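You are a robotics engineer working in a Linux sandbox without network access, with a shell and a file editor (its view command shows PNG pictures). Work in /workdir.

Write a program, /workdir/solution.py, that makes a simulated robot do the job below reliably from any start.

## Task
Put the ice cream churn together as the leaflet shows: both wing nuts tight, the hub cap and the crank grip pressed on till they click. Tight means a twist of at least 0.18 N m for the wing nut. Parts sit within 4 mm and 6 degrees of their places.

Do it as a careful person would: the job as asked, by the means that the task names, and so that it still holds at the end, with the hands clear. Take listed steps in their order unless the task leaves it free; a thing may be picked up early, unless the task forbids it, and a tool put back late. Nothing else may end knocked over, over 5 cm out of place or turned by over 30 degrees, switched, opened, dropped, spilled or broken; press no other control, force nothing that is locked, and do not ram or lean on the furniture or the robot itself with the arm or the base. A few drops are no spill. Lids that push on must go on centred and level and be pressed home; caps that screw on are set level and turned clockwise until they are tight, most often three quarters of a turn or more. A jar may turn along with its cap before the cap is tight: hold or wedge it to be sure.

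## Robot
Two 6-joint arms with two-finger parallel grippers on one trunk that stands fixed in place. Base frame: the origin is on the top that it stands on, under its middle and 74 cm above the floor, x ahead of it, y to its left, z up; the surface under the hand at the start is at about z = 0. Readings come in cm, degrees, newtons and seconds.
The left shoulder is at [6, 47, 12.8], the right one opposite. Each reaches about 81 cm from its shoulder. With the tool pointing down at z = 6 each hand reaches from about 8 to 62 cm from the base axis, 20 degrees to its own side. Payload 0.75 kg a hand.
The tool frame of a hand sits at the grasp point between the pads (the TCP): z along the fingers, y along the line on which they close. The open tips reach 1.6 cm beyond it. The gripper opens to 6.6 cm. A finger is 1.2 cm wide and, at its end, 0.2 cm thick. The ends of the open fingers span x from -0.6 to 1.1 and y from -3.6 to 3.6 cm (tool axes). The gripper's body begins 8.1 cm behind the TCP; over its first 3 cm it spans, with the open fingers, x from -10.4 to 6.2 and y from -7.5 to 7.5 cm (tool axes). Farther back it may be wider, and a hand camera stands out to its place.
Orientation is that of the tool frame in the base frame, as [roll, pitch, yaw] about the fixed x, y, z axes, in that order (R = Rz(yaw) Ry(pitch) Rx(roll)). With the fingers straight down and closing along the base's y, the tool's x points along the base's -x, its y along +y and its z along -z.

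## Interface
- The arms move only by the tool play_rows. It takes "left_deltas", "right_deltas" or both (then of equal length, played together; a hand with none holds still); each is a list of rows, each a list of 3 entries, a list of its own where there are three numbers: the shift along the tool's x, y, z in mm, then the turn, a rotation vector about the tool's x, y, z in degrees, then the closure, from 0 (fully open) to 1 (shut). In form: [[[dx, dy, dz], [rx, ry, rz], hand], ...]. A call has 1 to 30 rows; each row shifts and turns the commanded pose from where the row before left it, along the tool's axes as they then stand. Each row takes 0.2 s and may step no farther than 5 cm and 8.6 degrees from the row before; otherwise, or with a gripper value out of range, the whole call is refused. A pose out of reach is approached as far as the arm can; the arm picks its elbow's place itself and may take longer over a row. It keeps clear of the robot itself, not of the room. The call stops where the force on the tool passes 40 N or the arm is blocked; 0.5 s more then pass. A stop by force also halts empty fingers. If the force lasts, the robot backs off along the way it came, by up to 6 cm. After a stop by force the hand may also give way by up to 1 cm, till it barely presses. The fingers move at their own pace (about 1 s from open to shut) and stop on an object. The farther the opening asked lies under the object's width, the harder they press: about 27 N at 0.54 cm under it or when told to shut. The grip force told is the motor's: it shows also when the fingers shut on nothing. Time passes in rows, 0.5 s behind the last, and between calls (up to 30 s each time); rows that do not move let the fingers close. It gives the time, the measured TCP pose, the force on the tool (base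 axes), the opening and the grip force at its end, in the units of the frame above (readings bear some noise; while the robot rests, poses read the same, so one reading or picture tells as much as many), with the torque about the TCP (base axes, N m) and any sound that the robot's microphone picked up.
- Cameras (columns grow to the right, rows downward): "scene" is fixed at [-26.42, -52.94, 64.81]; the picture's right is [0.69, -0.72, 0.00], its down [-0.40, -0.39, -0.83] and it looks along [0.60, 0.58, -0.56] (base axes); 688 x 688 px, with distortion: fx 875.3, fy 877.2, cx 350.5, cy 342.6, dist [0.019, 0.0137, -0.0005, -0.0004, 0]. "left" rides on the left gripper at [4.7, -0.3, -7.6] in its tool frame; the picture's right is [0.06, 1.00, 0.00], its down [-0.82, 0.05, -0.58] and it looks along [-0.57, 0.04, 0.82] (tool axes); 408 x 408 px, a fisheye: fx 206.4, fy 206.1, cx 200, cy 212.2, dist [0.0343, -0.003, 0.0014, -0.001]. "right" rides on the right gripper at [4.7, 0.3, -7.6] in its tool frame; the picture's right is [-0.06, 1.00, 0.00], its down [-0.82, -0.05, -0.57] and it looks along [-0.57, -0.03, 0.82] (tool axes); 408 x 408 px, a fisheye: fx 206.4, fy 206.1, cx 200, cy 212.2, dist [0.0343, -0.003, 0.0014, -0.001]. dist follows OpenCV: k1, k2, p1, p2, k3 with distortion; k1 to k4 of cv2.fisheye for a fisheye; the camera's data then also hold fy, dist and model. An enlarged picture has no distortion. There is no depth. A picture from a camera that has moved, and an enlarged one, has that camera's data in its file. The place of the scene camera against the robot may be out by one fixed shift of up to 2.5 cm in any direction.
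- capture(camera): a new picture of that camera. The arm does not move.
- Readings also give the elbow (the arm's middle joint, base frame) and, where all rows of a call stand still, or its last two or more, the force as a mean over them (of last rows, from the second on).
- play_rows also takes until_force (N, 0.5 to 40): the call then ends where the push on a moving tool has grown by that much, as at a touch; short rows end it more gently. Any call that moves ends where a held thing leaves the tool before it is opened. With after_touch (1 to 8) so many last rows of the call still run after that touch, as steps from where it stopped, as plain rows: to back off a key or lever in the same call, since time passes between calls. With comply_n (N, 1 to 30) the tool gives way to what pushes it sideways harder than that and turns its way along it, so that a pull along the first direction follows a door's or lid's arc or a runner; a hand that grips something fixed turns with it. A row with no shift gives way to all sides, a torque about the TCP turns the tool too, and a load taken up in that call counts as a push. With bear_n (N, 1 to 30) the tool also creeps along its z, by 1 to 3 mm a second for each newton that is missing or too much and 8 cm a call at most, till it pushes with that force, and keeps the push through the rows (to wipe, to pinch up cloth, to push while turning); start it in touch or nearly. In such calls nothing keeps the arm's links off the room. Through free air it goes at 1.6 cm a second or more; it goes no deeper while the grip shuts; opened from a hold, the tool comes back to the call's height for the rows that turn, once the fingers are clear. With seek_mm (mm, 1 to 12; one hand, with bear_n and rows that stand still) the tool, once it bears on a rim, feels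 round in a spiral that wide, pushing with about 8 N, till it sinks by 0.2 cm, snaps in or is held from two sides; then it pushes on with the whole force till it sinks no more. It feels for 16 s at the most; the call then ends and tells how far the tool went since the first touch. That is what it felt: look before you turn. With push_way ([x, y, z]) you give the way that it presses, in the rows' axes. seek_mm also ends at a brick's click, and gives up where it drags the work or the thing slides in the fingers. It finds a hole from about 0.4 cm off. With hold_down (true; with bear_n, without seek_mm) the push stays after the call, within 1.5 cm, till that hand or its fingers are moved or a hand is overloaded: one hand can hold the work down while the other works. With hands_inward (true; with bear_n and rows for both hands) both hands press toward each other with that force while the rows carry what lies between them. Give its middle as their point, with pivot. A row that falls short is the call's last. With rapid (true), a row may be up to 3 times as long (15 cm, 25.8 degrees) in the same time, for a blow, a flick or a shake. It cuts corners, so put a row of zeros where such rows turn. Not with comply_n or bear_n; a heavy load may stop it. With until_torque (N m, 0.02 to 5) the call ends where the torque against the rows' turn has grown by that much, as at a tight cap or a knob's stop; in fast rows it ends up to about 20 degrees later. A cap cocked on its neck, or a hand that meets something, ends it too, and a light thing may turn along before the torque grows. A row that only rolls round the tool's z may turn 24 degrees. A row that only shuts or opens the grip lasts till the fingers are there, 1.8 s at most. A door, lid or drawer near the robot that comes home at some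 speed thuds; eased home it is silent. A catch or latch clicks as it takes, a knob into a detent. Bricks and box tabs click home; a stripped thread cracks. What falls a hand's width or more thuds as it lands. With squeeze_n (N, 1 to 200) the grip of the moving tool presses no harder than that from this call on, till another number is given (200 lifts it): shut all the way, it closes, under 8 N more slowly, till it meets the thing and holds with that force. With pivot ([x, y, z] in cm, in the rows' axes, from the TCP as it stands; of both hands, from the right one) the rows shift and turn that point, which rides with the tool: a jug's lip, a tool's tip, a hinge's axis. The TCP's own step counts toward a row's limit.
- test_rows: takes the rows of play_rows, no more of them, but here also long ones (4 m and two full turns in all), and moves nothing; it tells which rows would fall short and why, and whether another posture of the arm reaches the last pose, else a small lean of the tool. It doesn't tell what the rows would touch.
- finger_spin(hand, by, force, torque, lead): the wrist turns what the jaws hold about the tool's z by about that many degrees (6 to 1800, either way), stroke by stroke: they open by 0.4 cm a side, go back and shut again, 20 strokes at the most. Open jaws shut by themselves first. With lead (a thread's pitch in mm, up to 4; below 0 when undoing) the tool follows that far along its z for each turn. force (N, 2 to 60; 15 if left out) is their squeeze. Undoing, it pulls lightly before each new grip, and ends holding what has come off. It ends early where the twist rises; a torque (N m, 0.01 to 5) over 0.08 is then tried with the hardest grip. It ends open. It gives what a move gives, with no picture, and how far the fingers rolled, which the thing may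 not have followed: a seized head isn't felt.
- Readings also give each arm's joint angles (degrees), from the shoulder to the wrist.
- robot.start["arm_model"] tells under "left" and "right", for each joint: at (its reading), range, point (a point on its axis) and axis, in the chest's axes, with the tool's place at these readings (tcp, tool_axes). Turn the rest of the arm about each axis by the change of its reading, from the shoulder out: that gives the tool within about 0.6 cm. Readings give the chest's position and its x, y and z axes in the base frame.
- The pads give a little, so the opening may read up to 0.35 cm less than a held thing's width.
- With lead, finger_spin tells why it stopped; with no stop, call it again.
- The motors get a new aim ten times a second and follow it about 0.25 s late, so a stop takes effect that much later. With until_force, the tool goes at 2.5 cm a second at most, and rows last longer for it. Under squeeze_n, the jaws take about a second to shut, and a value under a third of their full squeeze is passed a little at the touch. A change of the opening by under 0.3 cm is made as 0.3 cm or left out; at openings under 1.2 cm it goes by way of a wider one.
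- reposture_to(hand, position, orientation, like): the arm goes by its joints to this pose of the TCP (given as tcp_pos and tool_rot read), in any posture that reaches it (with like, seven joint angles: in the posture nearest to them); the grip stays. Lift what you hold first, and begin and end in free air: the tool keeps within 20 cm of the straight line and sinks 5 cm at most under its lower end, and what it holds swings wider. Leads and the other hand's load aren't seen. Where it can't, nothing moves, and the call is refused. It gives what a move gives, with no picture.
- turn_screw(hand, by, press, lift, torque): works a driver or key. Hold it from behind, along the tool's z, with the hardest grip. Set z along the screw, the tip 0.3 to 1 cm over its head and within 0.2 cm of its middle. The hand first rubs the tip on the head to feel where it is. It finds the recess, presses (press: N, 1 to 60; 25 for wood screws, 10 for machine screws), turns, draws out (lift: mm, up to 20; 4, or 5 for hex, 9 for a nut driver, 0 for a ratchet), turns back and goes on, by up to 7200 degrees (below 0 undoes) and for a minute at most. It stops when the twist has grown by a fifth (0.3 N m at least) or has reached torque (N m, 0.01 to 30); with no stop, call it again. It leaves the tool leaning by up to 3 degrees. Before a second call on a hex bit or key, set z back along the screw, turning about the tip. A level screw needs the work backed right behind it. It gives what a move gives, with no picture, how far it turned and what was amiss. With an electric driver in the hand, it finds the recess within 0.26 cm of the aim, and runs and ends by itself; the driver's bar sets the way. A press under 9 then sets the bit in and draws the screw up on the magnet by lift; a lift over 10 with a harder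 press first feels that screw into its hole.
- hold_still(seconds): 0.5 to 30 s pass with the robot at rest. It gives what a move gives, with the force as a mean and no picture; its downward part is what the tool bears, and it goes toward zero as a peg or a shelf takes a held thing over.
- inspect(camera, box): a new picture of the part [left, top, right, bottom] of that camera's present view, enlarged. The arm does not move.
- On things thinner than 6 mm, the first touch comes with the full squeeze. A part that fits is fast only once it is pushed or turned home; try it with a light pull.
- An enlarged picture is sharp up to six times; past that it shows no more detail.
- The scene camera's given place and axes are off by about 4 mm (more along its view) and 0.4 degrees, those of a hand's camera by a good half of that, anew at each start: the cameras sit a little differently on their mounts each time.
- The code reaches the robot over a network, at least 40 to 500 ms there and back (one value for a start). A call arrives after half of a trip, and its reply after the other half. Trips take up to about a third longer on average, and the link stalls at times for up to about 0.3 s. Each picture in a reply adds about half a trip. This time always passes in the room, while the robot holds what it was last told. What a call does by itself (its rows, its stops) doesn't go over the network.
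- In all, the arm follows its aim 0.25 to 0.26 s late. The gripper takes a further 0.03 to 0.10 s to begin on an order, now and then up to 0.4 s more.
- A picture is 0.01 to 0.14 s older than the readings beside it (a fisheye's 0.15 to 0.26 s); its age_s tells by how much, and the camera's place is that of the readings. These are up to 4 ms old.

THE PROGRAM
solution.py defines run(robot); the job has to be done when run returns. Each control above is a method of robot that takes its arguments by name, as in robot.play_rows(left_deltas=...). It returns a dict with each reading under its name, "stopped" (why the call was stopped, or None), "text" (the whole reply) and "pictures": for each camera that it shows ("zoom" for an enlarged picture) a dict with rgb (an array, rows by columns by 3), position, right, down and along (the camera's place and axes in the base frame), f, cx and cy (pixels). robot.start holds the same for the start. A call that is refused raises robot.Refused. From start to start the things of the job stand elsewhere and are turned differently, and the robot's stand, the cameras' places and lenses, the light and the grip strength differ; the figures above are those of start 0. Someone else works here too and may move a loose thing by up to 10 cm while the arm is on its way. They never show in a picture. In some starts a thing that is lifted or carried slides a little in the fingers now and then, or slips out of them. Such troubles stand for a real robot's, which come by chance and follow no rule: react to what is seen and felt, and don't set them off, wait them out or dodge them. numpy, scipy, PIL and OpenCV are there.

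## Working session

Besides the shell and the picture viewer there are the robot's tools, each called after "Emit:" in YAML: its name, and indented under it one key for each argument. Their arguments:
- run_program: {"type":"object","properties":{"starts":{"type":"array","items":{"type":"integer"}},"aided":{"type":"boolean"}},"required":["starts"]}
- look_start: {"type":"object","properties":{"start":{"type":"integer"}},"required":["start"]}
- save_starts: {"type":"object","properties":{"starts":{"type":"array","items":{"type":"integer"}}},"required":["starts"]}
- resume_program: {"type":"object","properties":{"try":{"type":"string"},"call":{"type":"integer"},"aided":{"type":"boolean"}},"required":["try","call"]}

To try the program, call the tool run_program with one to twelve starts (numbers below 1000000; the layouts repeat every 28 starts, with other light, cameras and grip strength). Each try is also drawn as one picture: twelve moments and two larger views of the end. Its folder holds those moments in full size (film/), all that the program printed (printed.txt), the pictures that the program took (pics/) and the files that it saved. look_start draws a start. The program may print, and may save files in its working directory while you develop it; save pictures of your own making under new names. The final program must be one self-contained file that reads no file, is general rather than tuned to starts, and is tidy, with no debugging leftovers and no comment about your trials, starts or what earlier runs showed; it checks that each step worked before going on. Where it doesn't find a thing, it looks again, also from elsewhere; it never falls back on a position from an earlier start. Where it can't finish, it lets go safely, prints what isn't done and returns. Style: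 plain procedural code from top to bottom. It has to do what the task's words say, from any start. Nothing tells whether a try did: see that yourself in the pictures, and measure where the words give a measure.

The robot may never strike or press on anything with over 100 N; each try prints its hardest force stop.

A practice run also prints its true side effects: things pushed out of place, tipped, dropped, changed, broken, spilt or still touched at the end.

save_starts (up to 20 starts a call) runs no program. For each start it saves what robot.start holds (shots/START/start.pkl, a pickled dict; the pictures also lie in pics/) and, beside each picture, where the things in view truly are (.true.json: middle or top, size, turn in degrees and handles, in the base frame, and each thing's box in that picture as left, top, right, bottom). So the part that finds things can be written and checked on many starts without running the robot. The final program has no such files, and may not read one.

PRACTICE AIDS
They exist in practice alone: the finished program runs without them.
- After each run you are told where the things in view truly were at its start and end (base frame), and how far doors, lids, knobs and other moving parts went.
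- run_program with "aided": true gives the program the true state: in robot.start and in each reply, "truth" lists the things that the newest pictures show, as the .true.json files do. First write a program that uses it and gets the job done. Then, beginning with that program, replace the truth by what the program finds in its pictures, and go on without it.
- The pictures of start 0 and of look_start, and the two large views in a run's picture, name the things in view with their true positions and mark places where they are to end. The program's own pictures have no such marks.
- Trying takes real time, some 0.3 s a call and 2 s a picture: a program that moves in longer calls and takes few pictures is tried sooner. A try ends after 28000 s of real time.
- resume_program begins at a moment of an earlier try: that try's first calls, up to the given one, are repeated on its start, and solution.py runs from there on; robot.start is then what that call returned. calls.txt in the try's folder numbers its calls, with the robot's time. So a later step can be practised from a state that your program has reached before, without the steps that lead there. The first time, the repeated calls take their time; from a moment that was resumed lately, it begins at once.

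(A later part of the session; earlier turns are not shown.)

```bash
cd /workdir && cat parts/i_job.py parts/f_motion.py
```

```text
# ---------------------------------------------------------------- the job

ATTEMPTS = 8


def over_tub(T):
    return 'tub' in frames and norm((T - place_of('tub'))[:2, 3]) < 13


def draw_back(robot, hand):
    """Takes a hand that is down among things straight up, along its fingers first if it is empty."""
    load = held_by(hand)
    if not load and place_of(hand)[2, 3] < (26 if over_tub(place_of(hand)) else 16):
        set_opening(robot, hand, min(max(arms[hand]['opening'] + 1.0, 3.0), FULL_OPENING))
        retreat(robot, hand, -2.5 * place_of(hand)[:3, 2])
    lowest = height_of(carried(place_of(load), skin(load))) if load else place_of(hand)[2, 3] - 2
    rise = (22 if over_tub(place_of(hand)) else 6) - lowest
    if rise > 1:
        retreat(robot, hand, (0, 0, rise))


def empty_hands(robot):
    """After a setback: lifts the hands clear and sets down what they still hold."""
    for hand in HANDS:
        name = held_by(hand)
        if name:
            send(robot, hand, [arms[hand]['command']])
            if arms[hand]['opening'] < 0.5:
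                forget(name)
        draw_back(robot, hand)
        if held_by(hand):
            loosen(name, (0.3, 0.05, 0.3), (2, 8, 4), grip_point(name))
            look(robot, hand, [name], middle_of(name), 3.5)
            rests = RESTS[kind(name)] + [on_table(name, rx(DROP_LEAN) @ RESTS[kind(name)][0])] * (kind(name) in SQUAT)
            set_down(robot, hand, name, np.vstack([T @ equal_frames(name) for T in table_poses(name, rests)]))


def find_on_churn(robot, name):
    """Looks whether a part that was lost over the tub is on one of its seats, or still where it was."""
    watch_tub(robot)
    was = inv(place_of('tub')) @ last_places[name]
    seats = sorted(seats_for(name, SEATS[kind(name)][1]), key=lambda T: norm((T - was)[:3, 3]) + norm(turn_of(inv(T) @ was)) / 100)
    for T in (seats[0], was):
        point = apply(place_of('tub') @ T, (0, 0, 0)) * (1, 1, 0) + (0, 0, 23)
        hand, stance, roll = choose_stance(name, point, np.array([[-90], [0], [90]]), FULL_OPENING)
        park(robot, other_hand(hand))
        set_opening(robot, hand, FULL_OPENING)
        travel(robot, hand, joints_for(hand, tip_at(point, stance, roll))[0])
        assume(name, 'tub', T, (0.15, 0.15, 0.4), 4)
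        if shows(robot, hand, name):
            return seated(name) or attach(name, None)
        del frames[name]


def find_again(robot, name):
    """Looks for a lost part, beginning where it was last seen."""
    was = last_places.get(name, shift(MIDDLE))
    if over_tub(was) and was[2, 3] > 1.5:
        find_on_churn(robot, name)
    if name not in frames and not find(robot, [name], was[:3, 3]):
        raise Setback('the %s is nowhere to be seen' % name)


def bring(robot, name, jitter):
    """Brings a part to its seat, by way of the table if need be."""
    _, base, _, height, _, _ = SEATS[kind(name)]
    for _ in range(6):
        plan = plan_move(name, place_of('tub') @ seats_for(name, base), height + 2, jitter)
        hand, same, grasp, stops = plan or plan_pinch(name, jitter)
        say('plan', name, hand, 'tilt %.0f' % deg(np.arctan2(-grasp[2, 0], -grasp[2, 2])), None if stops is None else stops[0][:3, 3])
        take(robot, name, hand, same, grasp, anyhow=not plan)
        if stops is None:
            return put_on(robot, hand, name)
        set_down(robot, hand, name, stops)
    raise Setback('the %s does not get any nearer to its place' % name)


def do_step(robot, name):
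    """Fits one part and makes it fast. After a setback it clears up, looks again and tries anew."""
    heard.clear()
    for attempt in range(ATTEMPTS):
        try:
            if attempt:
                empty_hands(robot)
            if name not in frames:
                find_again(robot, name)
            if name not in fitted():
                bring(robot, name, attempt / 2)
                checkpoint(name + ' on')
            if kind(name) == 'nut':
                screw_down(robot, name)
            if name in ('cap', 'grip') and name not in latched:
                press_home(robot, name)
            if name == 'grip':
                if 'cap' not in frames:
                    find_again(robot, 'cap')
                if 'cap' not in fitted():
                    bring(robot, 'cap', attempt / 2)
                if 'cap' not in latched:
                    press_home(robot, 'cap')
                trim_crank(robot)
            checkpoint(name + ' done'); against_truth([name], 'tub')
            return True
        except (Setback, robot.Refused) as trouble:
            print('Setback with the %s: %s.' % (name, trouble))
    return False


def stand_clear(robot):
    for _ in range(3):
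        try:
            empty_hands(robot)
            for hand in HANDS:
                park(robot, hand)
            return
        except (Setback, robot.Refused) as trouble:
            print('Setback in standing clear: %s.' % trouble)


def run(robot):
    begin_belief(robot.start)
    begin_motion(robot)
    survey(robot)
    left = list(PARTS)
    while left and 'tub' in frames and do_step(robot, left[0]):
        left.pop(0)
    stand_clear(robot)
    print('Not done: %s.' % ', '.join(left) if left else 'The churn is together.')


# ---------------------------------------------------------------- moving the arms

# A joint comes to rest below its command by its sag, and short of it by its friction.
SAG = np.array([0, 1.3, 0.55, 0.2, 0.3, 0])
FRICTION, FRICTION_UNDER_LOAD = np.array([0.12, 0.22, 0.36, 0.1, 0.16, 0.12]), np.array([0, 0.65, 0, 0, 0, 0])
STIFFNESS = rad(np.array([43, 265, 227, 10.4, 37.1, 10.4])) * 100


class Setback(Exception):
    """A step went wrong and has to be tried again."""


# The sounds heard lately, and the push fits that are known to be home.
heard, latched = set(), set()


def listen(reply):
    """Notes the sounds in a reply. A pop is the hub cap, levered off by the crank."""
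    sounds = reply['text'].partition('heard:')[2].split('\n')[0]
    if 'snap' in sounds or 'click' in sounds:
        heard.add('click')
    if 'pop' in sounds:
        latched.discard('cap')
    return reply


def note(reply):
    listen(reply)
    for hand in HANDS:
        arms[hand]['joints'] = inverse(hand, read_pose(reply, hand))
        arms[hand]['opening'] = reply[hand + '_gripper_width']
    return reply


def command_for(hand, q, step, force=(0, 0, 0)):
    """The pose to ask for so that the joints, having come by this step, rest at q and push with this force."""
    load = weight_share(hand, q)
    twists = deg(joint_twists(hand, q))
    torque = (twists[:3].T + np.cross(twists[3:].T, forward(hand, q)[:3, 3])) @ np.asarray(force)
    way = np.clip(step / (0.06, 0.06, 0.08, 0.15, 0.15, 0.2), -1, 1)
    up, down = arms[hand]['lag']
    friction = FRICTION + FRICTION_UNDER_LOAD * np.abs(load) + (up - down) / 2
    return forward(hand, q - SAG * load + (up + down) / 2 + friction * way + torque / STIFFNESS)


def play(robot, hand, rows, **options):
    """Plays rows. A stop that was not asked for is a setback."""
    reply = note(robot.play_rows(**{hand + '_deltas': rows}, **options))
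    if reply['stopped']:
        arms[hand]['command'] = read_pose(reply, hand)
        if 'until_torque' not in options:
            raise Setback(reply['stopped'])
    return reply


def send(robot, hand, commands):
    """Plays rows through the commanded poses. Gives the last reply."""
    arm, rows = arms[hand], []
    for T in commands:
        D = inv(arm['command']) @ T
        count = int(max(norm(D[:3, 3]) / 4.5, norm(turn_of(D)) / 8)) + 1
        for step in between(arm['command'], T, np.arange(1, count + 1) / count):
            D, arm['command'] = inv(arm['command']) @ step, step
            rows.append([(D[:3, 3] * 10).tolist(), turn_of(D).tolist(), arm['closure']])
    for first in range(0, len(rows), 30):
        reply = play(robot, hand, rows[first:first + 30])
    return reply


def follow(robot, hand, way, force=(0, 0, 0)):
    """Takes the joints through a list of readings, and lets them come to rest."""
    steps = np.diff([arms[hand]['joints'], *way], axis=0)
    commands = [command_for(hand, q, step, force) for q, step in zip(way, steps)]
    return send(robot, hand, commands + commands[-1:] * 2)


def go_straight(robot, hand, T, stride=1.5, force=(0, 0, 0)):
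    """Moves the tool in a straight line to a pose in the room, by about a stride in each row."""
    start = place_of(hand)
    count = int(max(norm((T - start)[:3, 3]), norm(turn_of(inv(start) @ T)) / 3) / stride) + 1
    way = [joints_for(hand, step)[0] for step in between(start, T, np.arange(1, count + 1) / count)]
    if min(joint_room(q) for q in way) < -4:
        raise Setback('the %s arm does not reach there' % hand)
    return follow(robot, hand, way, force)


def retreat(robot, hand, step):
    """Moves the tool by a step in the room, or by as much of it as the arm can."""
    way = shift(np.linspace(0, 1, 13)[1:, None] * step) @ place_of(hand)
    count = np.argmin(np.r_[reach_room(hand, way) > -2, False])
    if count and joint_room(arms[hand]['joints']) > -4:
        go_straight(robot, hand, way[count - 1], 1.0)


def miss(hand, T, points=((PAD_X, 0, 1),)):
    """By how much the worst of some points that ride on the tool misses where it would be with the tool at T."""
    return max(apply(place_of(hand), points) - apply(T, points), key=lambda gap: norm(gap[:2]))


def learn_lag(hand, goal, step):
    """Learns from where a move through free air ended how far each joint lags its command."""
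    arm = arms[hand]
    if np.abs(goal - arm['joints']).max() > 1.2:
        arm['command'] = command_for(hand, arm['joints'], step)
    else:
        shares = np.where([step > 0, step < 0], 0.6, 0.15) * (np.abs(step) > 0.04)
        arm['lag'] = np.clip(arm['lag'] + shares * (goal - arm['joints']), -0.8, 0.8)


def step_to(robot, hand, T, stride=1.5):
    goal = joints_for(hand, T)[0]
    step = goal - arms[hand]['joints']
    go_straight(robot, hand, T, stride)
    learn_lag(hand, goal, step)


def settle(robot, hand, T, within=0.1, points=((PAD_X, 0, 1),), tries=6):
    """Brings the tool to T in free air, correcting for the joints' friction until it is there."""
    for _ in range(tries):
        if norm(miss(hand, T, points) * (1, 1, 0.6)) < within and norm(turn_of(inv(place_of(hand)) @ T)) < 1:
            return
        step_to(robot, hand, T)


def travel(robot, hand, goal, margin=3.0):
    """Takes the arm round the obstacles to these joint readings."""
    corners = route(hand, goal, margin) or route(hand, goal, margin / 2)
    if corners is None:
        raise Setback('no clear way for the %s arm' % hand)
    way = []
    for a, b in zip(corners, corners[1:]):
        fine = forward(hand, np.linspace(a, b, 9))
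        turning = sum(norm(turn_of(inv(A) @ B)) for A, B in zip(fine, fine[1:]))
        count = int(max(norm(np.diff(fine[:, :3, 3], axis=0)).sum() / 3.3, turning / 6.5)) + 1
        way += list(np.linspace(a, b, count + 1)[1:])
    arms[hand]['lag'] = arms[hand]['lag'] / 2
    follow(robot, hand, way)
    learn_lag(hand, goal, way[-1] - way[-2])


def roll_by(robot, hand, angle, pace, **options):
    """Turns the last joint alone."""
    count = int(abs(angle) / pace) + 1
    arms[hand]['command'] = arms[hand]['command'] @ rz(angle)
    rows = [[[0, 0, 0], [0, 0, float(angle / count * (k < count))], arms[hand]['closure']] for k in range(min(count + 2, 30))]
    return play(robot, hand, rows, **options)


def set_opening(robot, hand, opening):
    arms[hand]['closure'] = float(np.clip(1 - opening / FULL_OPENING, 0, 1))
    return send(robot, hand, [arms[hand]['command']])


def park(robot, hand):
    """Swings the arm out to its side, clear of the work and of the scene camera's view."""
    goal = np.array([83 if hand == 'left' else -83, -15, 100, 0, 88, 0])
    if np.abs(arms[hand]['joints'] - goal).max() > 10:
        travel(robot, hand, goal, margin=4.0)


def begin_motion(robot):
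    latched.clear()
    for hand in HANDS:
        arms[hand].update(lag=np.zeros((2, 6)), closure=0.0)
        arms[hand]['command'] = command_for(hand, arms[hand]['joints'], np.zeros(6))


# ---------------------------------------------------------------- looking

def shoot(robot, camera, middle=None, radius=None):
    """A picture from a hand or from the scene camera: the whole view, or the part round a point of the room."""
    frame = 'scene' if camera == 'scene' else camera + ' camera'
    lens = frames['scene']['lens'] if camera == 'scene' else arms[camera]['lens']
    if middle is None:
        picture = listen(robot.capture(camera=camera))['pictures'][camera]
    else:
        X, size = apply(inv(place_of(frame)), middle), len(lens['rgb'])
        if not in_view(lens, X):
            return None
        half = np.clip(lens['f'] * radius / norm(X), size / 12, size / 2)
        u = np.clip(pixels(lens, X), half, size - half)
        box = [int(round(v)) for v in (*(u - half), *(u + half))]
        picture = listen(robot.inspect(camera=camera, box=box))['pictures']['zoom']
    if camera == 'scene':
        return dict(picture, camera=frame)
    return dict(picture, camera=frame, joints=inverse(camera, given_pose(picture) @ inv(arms[camera]['given_mount'])))


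def grip_point(name):
    """The point between the pads, with the tool's axes, in the frame of a held part."""
    return inv(frames[name]['pose']) @ shift(PAD_X, 0, 1)


def study(picture, names):
    """Measures the named things in a picture, those whose place is best known first. Where one does not match,
    it may have slid in the fingers, or the hand may be farther off than expected."""
    if picture is None:
        return {}
    camera, scores = picture['camera'], {}
    for hand in HANDS:
        take_joints(hand, picture['joints'] if camera == hand + ' camera' and 'joints' in picture else arms[hand]['joints'])
    names = [name for name in names if name in frames]
    for name in sorted(names, key=lambda name: doubt(name, camera) / shape_of(name)['radius']):
        scores[name] = measure(picture, name)
        if scores[name] is None or scores[name] >= MATCH or camera == 'scene':
            continue
        if frames[name]['parent'] in HANDS:
            scores[name] = measure(picture, name, MATCH + 0.05, (name, (0.4, 0.1, 0.4), (3, 10, 6), grip_point(name)))
        elif name == 'tub':
            scores[name] = measure(picture, name, MATCH + 0.08, (frames[camera]['parent'], 0.6, 1.5, shift(0, 0, -8)))
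    return scores


def look(robot, hand, names, middle, radius, scene=True):
    """Measures things with a hand's camera and the scene camera. Gives how well each matched, for the hand if it saw it."""
    if held_by(hand):
        loosen(held_by(hand), (0.08, 0.015, 0.08), (0.5, 1.5, 1), grip_point(held_by(hand)))
    pictures = [shoot(robot, hand), shoot(robot, hand, middle, radius), shoot(robot, 'scene', middle, radius + 2) if scene else None]
    scores = [study(picture, names) for picture in pictures]
    return {name: max(score.get(name) or 0 for score in scores[:2]) or scores[2].get(name) or 0 for name in names}
```

```bash
cd /workdir && cat parts/d_belief.py parts/e_planning.py
```

```text
# ---------------------------------------------------------------- what is believed about the room

# Each frame has a pose in its parent frame and six rows of the filter's square root for that pose's error.
PARTS = ('can', 'dasher', 'lid', 'bridge', 'bush', 'first nut', 'second nut', 'crank', 'cap', 'grip')
THINGS = ('tub', 'block', 'leaflet') + PARTS
FRAMES = ('scene',) + tuple(hand + end for hand in HANDS for end in (' stand', '', ' camera', ' fingers')) + THINGS
ROWS = {name: slice(6 * i, 6 * i + 6) for i, name in enumerate(FRAMES)}
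JOINT_ROWS = {hand: slice(6 * len(FRAMES) + 12 * i, 6 * len(FRAMES) + 12 * i + 12) for i, hand in enumerate(HANDS)}
root = np.zeros((6 * len(FRAMES) + 24,) * 2)
frames, arms, last_places, mistakes = {}, {}, {}, []
MATCH = 0.52


def weight_share(hand, q):
    """How much of its greatest load each joint bears from the arm's own weight."""
    F, twists = links(hand, q), joint_twists(hand, q)
    load = np.zeros(6)
    for point, mass, joints in ((F[2][:3, 3], 0.5, 2), (F[3][:3, 3], 0.6, 3), (apply(F[5], (0, 0, -11)), 0.4, 6)):
        load[:joints] -= mass * deg(twists[:3].T + np.cross(twists[3:].T, point))[:joints, 2]
    return load / (1, 70, 33, 3.6, 3.6, 1)


def joint_error_map(hand, q):
    """A joint's true angle differs from its reading by an offset and by its give under the arm's weight."""
    return np.hstack([np.eye(6), np.diag(weight_share(hand, q))])


def locate(name):
    """A frame's pose in the room, and its error as a twist for each of the filter's independent variables."""
    if name is None:
        return np.eye(4), np.zeros((6, len(root)))
    T, J = locate(frames[name]['parent'])
    if name in HANDS:
        errors = joint_error_map(name, arms[name]['joints'])
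        q = arms[name]['joints'] + errors @ arms[name]['errors']
        J = J + adjoint(T) @ joint_twists(name, q) @ errors @ root[JOINT_ROWS[name]]
        T = T @ forward(name, q)
    T = T @ frames[name]['pose']
    return T, J + adjoint(T) @ root[ROWS[name]]


def place_of(name):
    return locate(name)[0]


def doubt(name, other):
    """The greatest standard error of where one frame lies from another."""
    (T, J), (_, other_J) = locate(name), locate(other)
    return np.linalg.norm((adjoint(inv(T)) @ (J - other_J))[:3], 2)


def loosen(name, length, angle, about_pose=np.eye(4)):
    """Allows for a shift and a turn of these sizes that may have happened unseen."""
    extra = np.zeros((len(root), 6))
    extra[ROWS[name]] = spread(about_pose, length, angle)
    root[:] = np.linalg.qr(np.hstack([root, extra]).T, 'r').T


def assume(name, parent, T, length, angle, about_pose=np.eye(4)):
    frames[name] = dict(parent=parent, pose=T)
    root[ROWS[name]] = 0
    loosen(name, length, angle, about_pose)


def assume_resting(name, T, length, angle):
    """The thing rests on the table at about this pose; on its side it may have rolled."""
    middle = MESHES[kind(name)]['middle']
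    assume(name, None, T, (length, length, 0.03), (0.3, 0.3, angle), inv(T) @ shift(apply(T, middle)))
    if on_its_side(T):
        loosen(name, 0, (1.5, 1.5, 12 if kind(name) == 'nut' else 0))


def attach(name, parent):
    """From now on the frame goes along with another one."""
    (T, J), (parent_T, parent_J) = locate(name), locate(parent)
    frames[name] = dict(parent=parent, pose=inv(parent_T) @ T)
    root[ROWS[name]] = adjoint(inv(T)) @ (J - parent_J)


def forget(name):
    last_places[name] = place_of(name)
    mistakes.append((kind(name), last_places[name][:3, 3]))
    del frames[name]


def relabel(name, symmetry):
    """Describes a symmetrical part by another of its equal frames."""
    frames[name]['pose'] = frames[name]['pose'] @ symmetry
    root[ROWS[name]] = adjoint(inv(symmetry)) @ root[ROWS[name]]


def correct(step):
    for name, frame in frames.items():
        frame['pose'] = frame['pose'] @ twist(step[ROWS[name]])
    for hand in HANDS:
        arms[hand]['errors'] = arms[hand]['errors'] + step[JOINT_ROWS[hand]]


def take_joints(hand, q):
    """Notes new joint readings. The arm's small unmodelled error changes as it travels."""
    arm = arms[hand]
    arm['joints'] = q
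    travel = norm(q - arm['joints_when_seen'])
    if travel > 0.3:
        kept = np.exp(-travel / 50)
        frames[hand]['pose'] = between(np.eye(4), frames[hand]['pose'], [kept])[0]
        root[ROWS[hand]] *= kept
        loosen(hand, 0.06 * np.sqrt(1 - kept ** 2), 0.14 * np.sqrt(1 - kept ** 2), shift(0, 0, -8))
        arm['joints_when_seen'] = q


def begin_belief(start):
    for record in (frames, last_places, mistakes):
        record.clear()
    root[:] = 0
    for hand in HANDS:
        T = read_pose(start, hand)
        q = inverse(hand, T)
        arms[hand] = dict(joints=q, joints_when_seen=q, errors=np.zeros(12), opening=start[hand + '_gripper_width'],
                          given_mount=inv(T) @ given_pose(start['pictures'][hand]), lens=start['pictures'][hand])
        root[JOINT_ROWS[hand], JOINT_ROWS[hand]] = np.diag([2.5] * 6 + [0.8] * 6)
    assume('scene', None, given_pose(start['pictures']['scene']), 1.2, 0.4)
    frames['scene']['lens'] = start['pictures']['scene']
    for hand in HANDS:
        assume(hand + ' stand', None, np.eye(4), 0.6, 0.3, shift(SHOULDER[hand]))
        assume(hand, hand + ' stand', np.eye(4), 0.06, 0.14, shift(0, 0, -8))
        assume(hand + ' camera', hand, CAMERA_MOUNT[hand], (0.17, 0.17, 0.3), 0.3)
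        assume(hand + ' fingers', hand, np.eye(4), 0.02, 0.1)


def shape_of(name):
    return fingertip_mesh(arms[name.split()[0]]['opening']) if kind(name) == 'fingers' else MESHES[kind(name)]


def blockers_in(camera, name):
    """The meshes and balls, in the camera's frame, that may hide the named thing."""
    view = inv(place_of(camera))
    meshes = [(shape_of(other), view @ place_of(other)) for other in THINGS if other in frames and other != name]
    balls = [np.zeros((0, 4))]
    for hand in HANDS:
        T = view @ place_of(hand)
        if name != hand + ' fingers':
            meshes.append((finger_mesh(arms[hand]['opening'], 0.07), T))
        if camera != hand + ' camera':
            balls += [carried(T, HAND_BALLS), carried(view, arm_balls(hand, arms[hand]['joints']))]
    return meshes, np.vstack(balls + [carried(view, MAST_BALLS)])


def snapshot():
    return root.copy(), {name: dict(frame) for name, frame in frames.items()}, [arms[hand]['errors'] for hand in HANDS]


def go_back(saved):
    root[:] = saved[0]
    frames.clear()
    frames.update({name: dict(frame) for name, frame in saved[1].items()})
    for hand, errors in zip(HANDS, saved[2]):
        arms[hand]['errors'] = errors


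def measure(picture, name, enough=MATCH, slack=None):
    """Fits a thing to a picture and, if it matches, learns from that. Gives the share of its edges that were met, or
    None where too little of it shows. With slack (the arguments of loosen) it allows for more than was expected."""
    shape, camera, saved = shape_of(name), picture['camera'], snapshot()
    if slack:
        loosen(*slack)
    for last in (False, False, True):
        (T, J), (C, camera_J) = locate(name), locate(camera)
        T, B = inv(C) @ T, adjoint(inv(C)) @ (J - camera_J)
        blockers = blockers_in(camera, name)
        P, D = outline(picture, shape, T, *blockers, most=120)
        score = None
        if len(P) < 16 or (doubt(name, camera) > 1 and in_view(picture, apply(T, shape['points'])).mean() < 0.75):
            break
        middle, size = apply(T, P.mean(0)), np.ptp(P, axis=0).max()
        blur = 0.008 + 0.25 * norm(middle) / picture['f']
        tipping = 0.1 + deg(blur / size)
        unsure = np.column_stack([spread(T @ shift(P.mean(0)), blur, (tipping, tipping, 4 if kind(name) in ROUND else tipping)),
                                  np.r_[middle * blur / size, 0, 0, 0]])
        A = np.linalg.cholesky(B @ B.T + unsure @ unsure.T)
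        y, information, score = fine_fit(picture, shape, T, A, blockers, *rough_fit(picture, T, A, P, D))
        if score is None or norm(y) > 5:
            score = score and min(score, 0.3)
            break
        gain = np.linalg.solve(A, B).T
        step = root @ gain @ y
        done = last or max(norm(step[rows][:3]) + 15 * norm(step[rows][3:]) for rows in ROWS.values()) < 1.5
        if score < enough * (1 if done else 0.8):
            break
        correct(step)
        if done:
            root[:] = root @ np.linalg.cholesky(np.eye(len(root)) - gain @ (np.eye(6) - inv(information)) @ gain.T)
            return score
    go_back(saved)
    return score


def find_turn(picture, name, axis=np.eye(4), period=None):
    """Turns the belief of a part about its own axis, or another in its frame, to where its outline matches best."""
    def match(R):
        P, D = outline(picture, shape_of(name), T @ R, *blockers, most=80)
        return slide(picture, *edge_pixels(picture, T @ R, P, D), 5, shrink).max() if len(P) > 12 else 0

    if picture is not None and (period or kind(name) not in ROUND):
        T, blockers = inv(place_of(picture['camera'])) @ place_of(name), blockers_in(picture['camera'], name)
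        shrink = int(np.clip(picture['f'] / norm(T[:3, 3]) * shape_of(name)['radius'] / 25, 1, 8))
        relabel(name, max(axis @ rz(np.arange(0, period or SYMMETRY[kind(name)], 7.5)) @ inv(axis), key=match))


# ---------------------------------------------------------------- keeping clear of things

chance = np.random.default_rng(0)


def box_gap(points, box):
    """How far points lie outside a rounded box."""
    x, hx, hy, r, z0, z1 = box
    dx, dy = np.abs(points[..., 0] - x) - hx + r, np.abs(points[..., 1]) - hy + r
    side = np.hypot(np.maximum(dx, 0), np.maximum(dy, 0)) + np.minimum(np.maximum(dx, dy), 0) - r
    end = np.maximum(z0 - points[..., 2], points[..., 2] - z1)
    return np.hypot(np.maximum(side, 0), np.maximum(end, 0)) + np.minimum(np.maximum(side, end), 0)


def skin(name):
    """Balls of no size all over a part's surface."""
    points = []
    for x, hx, hy, r, z0, z1 in BOXES[kind(name)]:
        ring = slab(hx, hy, r, x)
        ring = np.vstack([ring, ring[:1]])
        way = np.r_[0, np.cumsum(norm(np.diff(ring, axis=0)))]
        ring = np.stack([np.interp(np.arange(0, way[-1], 1.3), way, column) for column in ring.T], 1)
        points += [level(ring, z) for z in np.linspace(z0, z1, int((z1 - z0) / 2.5) + 2)]
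    return level(np.vstack(points), 0)


def obstacles(skip=()):
    """Every known obstacle but the table, as a pose and a box."""
    found = [(place_of(name), box) for name in THINGS if name in frames and name not in skip and name != 'leaflet'
             for box in BOXES[kind(name)]]
    found += [(np.eye(4), (0, 5.6, 5.6, 5.6, 0, 9)), (ry(-12.5), (0, 3.2, 3.2, 3.2, 0, 80))]
    for hand in HANDS:
        T = place_of(hand + ' stand') @ shift(SHOULDER[hand] * (1, 1, 0))
        found += [(T @ rz(yaw), (0, 10.2, 4.2, 0, -1, 0.9)) for yaw in (0, 45, 90, 135)]
        found += [(T, (0, 8.8, 8.8, 8.8, 0, 1.8)), (T, (0, 6.5, 6.5, 6.5, 0, 9))]
    if 'leaflet' in frames:
        T = place_of('leaflet')
        found += [(T @ rx(LEAFLET_SLOPE) @ shift(0, 15, 0), (0, 21.3, 15.5, 0, -15, 0.2)), (T @ shift(0, 40, 0), (0, 200, 20, 0, 0, 150))]
    return found


def clearance(balls, boxes):
    """The least gap between a set of balls (or each of a stack of sets) and the boxes."""
    sets = balls.reshape(-1, *balls.shape[-2:])
    middles = sets[..., :3].mean(1)
    radii = (norm(sets[..., :3] - middles[:, None]) + sets[..., 3]).max(1)
    gap = np.full(len(sets), 12.0)
    for T, box in boxes:
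        near = box_gap(apply(inv(T), middles), box) - radii < gap
        if near.any():
            gap[near] = np.minimum(gap[near], (box_gap(apply(inv(T), sets[near, :, :3]), box) - sets[near, :, 3]).min(1))
    return gap.reshape(balls.shape[:-2])


def height_of(balls):
    return (balls[..., 2] - balls[..., 3]).min(-1)


def joints_for(hand, T):
    """The joint readings at which the tool truly has this pose in the room."""
    q = inverse(hand, inv(place_of(hand + ' stand')) @ T @ inv(frames[hand]['pose']))
    typical = q if q.ndim == 1 else np.array([0, 10, 80, 0, 70, 0])
    return q - joint_error_map(hand, typical) @ arms[hand]['errors'], q


def tool_at(hand, q):
    """Where the tool truly is at these joint readings."""
    errors = joint_error_map(hand, q.reshape(-1, 6).mean(0)) @ arms[hand]['errors']
    return place_of(hand + ' stand') @ forward(hand, q + errors) @ frames[hand]['pose']


def reach_room(hand, T):
    read, true = joints_for(hand, T)
    return np.minimum(joint_room(read), joint_room(true) + 3)


def foot_gap(hand, q, balls):
    """How far balls on the hand stay from the zone round the arm's foot that the robot keeps it out of."""
    balls = carried(shift(-SHOULDER[hand] * (1, 1, 0)) @ forward(hand, q), balls)
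    return (box_gap(balls[..., :3], (-0.7, 11.5, 10.3, 9.0, -5, 9.5)) - balls[..., 3]).min(-1)


def other_hand(hand):
    return HANDS[1 - HANDS.index(hand)]


def held_by(hand):
    return next((name for name in PARTS if name in frames and frames[name]['parent'] == hand), None)


def route(hand, goal, margin=3.0):
    """Joint readings along a clear way to the goal, or None. Near its two ends it may pass things more closely."""
    start, load, other = arms[hand]['joints'], held_by(hand), other_hand(hand)
    bare = hand_balls(arms[hand]['opening'])
    balls = np.vstack([bare, carried(frames[load]['pose'], skin(load))]) if load else bare
    boxes = obstacles(skip=[load]) + [(T, box) for name, T in last_places.items() if name not in frames for box in BOXES[kind(name)]]
    others = np.vstack([arm_balls(other, arms[other]['joints']), carried(place_of(other), hand_balls(FULL_OPENING)[::5])])

    def gaps(q):
        tools = tool_at(hand, q)
        near, far = carried(tools, balls), arm_balls(hand, q)[:, 3:]
        body = np.concatenate([carried(tools, HAND_BALLS), far], 1)
        apart = (norm(body[:, :, None, :3] - others[:, :3]) - body[:, :, None, 3] - others[:, 3]).min((1, 2))
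        gap = np.min([clearance(np.concatenate([near, far], 1), boxes), height_of(near) / 3, apart - 1, foot_gap(hand, q, bare) + 1], 0)
        return gap, tools[:, :3, 3]

    end_gaps, ends = gaps(np.array([start, goal]))
    lifts = sorted(((a, b) for a in np.linspace(0, 1, 6) for b in np.linspace(0, 1, 6)), key=lambda ab: sum(ab) + max(ab))
    for attempt in range(120):
        vias = [q + part * (np.array([q[0], -15, 65, 0, 105, q[5]]) - q) for q, part in zip((start, goal), lifts[attempt % 36])]
        vias = np.clip(vias + chance.normal(0, 10, (2, 6)) * (attempt >= 36), JOINT_LOW, JOINT_HIGH) if attempt else vias
        corners = [start, *vias, goal]
        way = np.vstack([np.linspace(a, b, int(np.abs((b - a) * (1, 1, 0.8, 0.5, 0.4, 0.3)).max() / 2.5) + 2)[1:]
                         for a, b in zip(corners, corners[1:])])
        gap, places = gaps(way)
        needed = np.minimum(margin, (end_gaps - 0.25 + 0.2 * np.maximum(norm(places[:, None] - ends) - 1, 0)).min(1))
        if (gap >= needed).all():
            return corners
    return None


# ---------------------------------------------------------------- choosing grasps

# For each kind: the width gripped, the height of the pads on it, how far down the fingers it lies,
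# and the bearings of the grasps in its frame.
HOLDS = {'can': (5.89, 10.3, 0.4, (0,)), 'dasher': (1.0, 14.0, 0.7, range(0, 90, 15)), 'lid': (2.4, 1.85, 1.1, (0,)),
         'bridge': (3.37, 0.85, 1.1, (0,)), 'bush': (2.68, 1.7, 1.2, (0,)), 'nut': (3.56, 1.4, 1.2, (90,)),
         'crank': (2.37, 0.9, 1.1, (-30, -15, 0, 15, 30, 150, 165, 180, 195, 210)),
         'cap': (1.88, 1.0, 1.1, (0,)), 'grip': (2.6, 2.9, 0.9, (0,))}
PAD_X = 0.35
TILTS = np.array([side + tilt for side in (0, 90, 180, -90) for tilt in (-38, -30, -20, -10, 0, 10, 20, 28, 36, 45)])
BACK_OFF, LIFT, RELAY_COST = 5.0, 4.0, 3.0
# Squat parts right themselves when they are let go at a slant.
SQUAT, DROP_LEAN = ('nut', 'bush', 'cap'), 25


def grasps(name):
    """Tool poses in the part's frame."""
    _, height, depth, bearings = HOLDS[kind(name)]
    bearings, tilts = [a.ravel() for a in np.meshgrid(bearings, TILTS)]
    tools = shift(0, 0, height) @ pointing(bearings, tilts) @ shift(-PAD_X, 0, -depth)
    return tools[clearance(carried(tools, HAND_BALLS), [(np.eye(4), box) for box in BOXES[kind(name)]]) > 0.5]


def equal_frames(name):
    return rz(np.arange(0, 360, SYMMETRY[kind(name)]))


def levelled(name):
    """The frame in which a part is gripped: its pose, but if it lies on its side, rolled back until its x axis is level.
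    A nut keeps some of its roll, so that the fingers meet its wings squarely enough."""
    T, share = place_of(name), 0.4 if kind(name) == 'nut' else 1
    return T @ rz(share * wrap(heading(T[2]) + 90, SYMMETRY[kind(name)])) if on_its_side(T) else T


def wing_down(name):
    """Is it a nut with a wing's tip flat on the table? Only upright fingers that touch the table get hold of that."""
    return kind(name) == 'nut' and apply(place_of(name), [(1.78, 0, 1.4), (-1.78, 0, 1.4)])[:, 2].min() < 0.55


def opening_for(name, slack):
    return min(HOLDS[kind(name)][0] + slack, FULL_OPENING)


def awkwardness(hand, ways, opening, boxes):
    """The cost of each of a stack of short ways of the tool. It is infinite where the arm can't go them."""
    room, q = reach_room(hand, ways).min(1), joints_for(hand, ways)[0]
    body = np.concatenate([carried(ways, HAND_BALLS), arm_balls(hand, q)[..., 3:, :]], -2)
    fingers = finger_points(opening)[::3]
    gap = np.min([clearance(carried(ways, fingers), boxes), clearance(body, boxes), height_of(body),
                  foot_gap(hand, q, np.vstack([fingers, HAND_BALLS]))], (0, 2))
    steady = np.abs(np.diff(q, axis=1)).max((1, 2)) < 70
    cost = 3 * np.exp(-np.abs(room) / 7) + 4 * np.exp(-np.abs(gap) / 0.8) + np.abs(q[:, 0, 5]) / 300 + np.abs(q[:, 0, 3]) / 150
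    return np.where((room > 0) & (gap > 0.1) & steady, cost, np.inf)


def pose_costs(hand, tools, rise, opening, boxes):
    """The cost of each tool pose for gripping, with the ways back along the fingers and straight up."""
    costs = np.full(tools.shape[:-2], np.inf)
    fit = (np.abs(tools[..., 2, 1]) < 0.22) & (lean(tools) > 122)
    fit[fit] = reach_room(hand, tools[fit]) > 0
    if fit.any():
        tools = tools[fit]
        ways = np.stack([tools, tools @ shift(0, 0, -BACK_OFF / 2), tools @ shift(0, 0, -BACK_OFF),
                         *[shift(0, 0, z) @ tools for z in (rise / 2, rise)]], 1)
        tilt, roll = deg(np.arcsin(-tools[:, 2, :2])).T
        costs[fit] = awkwardness(hand, ways, opening, boxes) + ((tilt - 15) / 50) ** 2 + (roll / 6) ** 2
    return costs


def settled(name, T):
    """The pose in which a part comes to rest when it is let go on the table."""
    up = T[2, :3]
    tilt = min(RESTING_TILTS[kind(name)], key=lambda tilt: abs(tilt - lean(T)))
    return on_table(name, T @ turn(unit(np.cross((0, 0, 1), up)) * (lean(T) - tilt)))


def table_poses(name, rests, count=10):
    """Poses in which to set a part down, at places well apart with room round them."""
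    boxes, places = obstacles([name]), np.array([(x, y, 0.0) for x in np.arange(8, 50, 2) for y in np.arange(-28, 50, 2)])
    merit = np.minimum(clearance(level(places + (0, 0, 1), 0)[:, None], boxes), 11) - np.abs(places[:, 1]) / 12
    poses = []
    for _ in range(count):
        place = places[merit.argmax()]
        merit[norm(places - place) < 8] = -np.inf
        poses += [shift(place) @ rz(yaw) @ rest for rest in rests
                  for yaw in np.arange(0, SYMMETRY[kind(name)] if lean(rest) < 1 else 360, 45)]
    return [T for T in poses if clearance(carried(T, skin(name)), boxes) > 2.5]


def plan_move(name, seats, rise, jitter):
    """The first leg of the best way to a seat, by way of the table where the part has to be turned up or handed over.
    Gives the hand, the part's frame, the grasp, and the poses on the table to choose from (None for the seat);
    or None if there is no way. Jitter in the costs leads to another choice than the last."""
    tools, same, boxes = grasps(name), equal_frames(name), obstacles([name])

    def costs_at(T):
        return np.array([pose_costs(hand, (T @ same)[:, None] @ tools, LIFT, opening_for(name, 1.3), boxes) for hand in HANDS])

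    def slant_costs(T):
        return ((180 - lean((T @ same)[:, None] @ tools)) / 10) ** 2

    here = costs_at(levelled(name)) + wing_down(name) * slant_costs(place_of(name))
    here += jitter * chance.random((2, 1, len(tools)))
    onward = np.array([pose_costs(hand, seats[:, None] @ tools, rise, opening_for(name, 1.0), boxes).min(0) for hand in HANDS])
    via, stops, puts, takes = np.full(onward.shape, -1), [], [], []
    upright, *others = RESTS[kind(name)]
    leaning = [on_table(name, rx(DROP_LEAN) @ upright)] if kind(name) in SQUAT and lean(place_of(name)) > 45 else []
    for relays, rests in enumerate(([upright], leaning + others[:1]), 1):
        if (here.min(1) + onward).min() < 3 + relays * (RELAY_COST + 1.5):
            break
        stops += table_poses(name, rests)
        for T in stops[len(puts):]:
            costs = costs_at(T)
            puts.append(costs.min(1))
            if 1 < lean(T) < 45:
                costs = costs_at(settled(name, T))
            elif on_its_side(T) and kind(name) == 'nut':
                costs = costs + slant_costs(T) + 3
            takes.append(costs.min(1) + lean(T) / 45)
        for _ in range(2 if stops else 0):
            total = np.array(puts) + (np.array(takes) + onward).min((1, 2))[:, None, None] + RELAY_COST
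            via = np.where(total.min(0) < onward, total.argmin(0), via)
            onward = np.minimum(total.min(0), onward)
    total = here.min(1) + onward
    h, g = np.unravel_index(total.argmin(), total.shape)
    if not np.isfinite(total[h, g]):
        return None
    return HANDS[h], same[here[h, :, g].argmin()], tools[g], None if via[h, g] < 0 else stops[via[h, g]] @ same


def plan_pinch(name, jitter):
    """A move into the open for a small part that lies where no proper grasp fits: it is pinched whichever way it can be."""
    bearings, tilts = [a.ravel() for a in np.meshgrid(np.arange(0, 360, 15), np.arange(-45, 46, 9))]
    tools = shift(middle_of(name)) @ pointing(bearings, tilts) @ shift(-PAD_X, 0, -1.1)
    costs = np.array([pose_costs(hand, tools, LIFT, opening_for(name, 1.3), obstacles([name])) for hand in HANDS])
    h, g = np.unravel_index((costs + jitter * chance.random(costs.shape)).argmin(), costs.shape)
    if kind(name) not in SQUAT or not np.isfinite(costs[h, g]):
        forget(name)
        raise Setback('no grasp leads the %s to its place' % name)
    attitudes = [on_table(name, rz(yaw) @ pose(place_of(name))) for yaw in (0, 15, 30)]
    return HANDS[h], np.eye(4), inv(levelled(name)) @ tools[g], np.array(table_poses(name, attitudes))
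```

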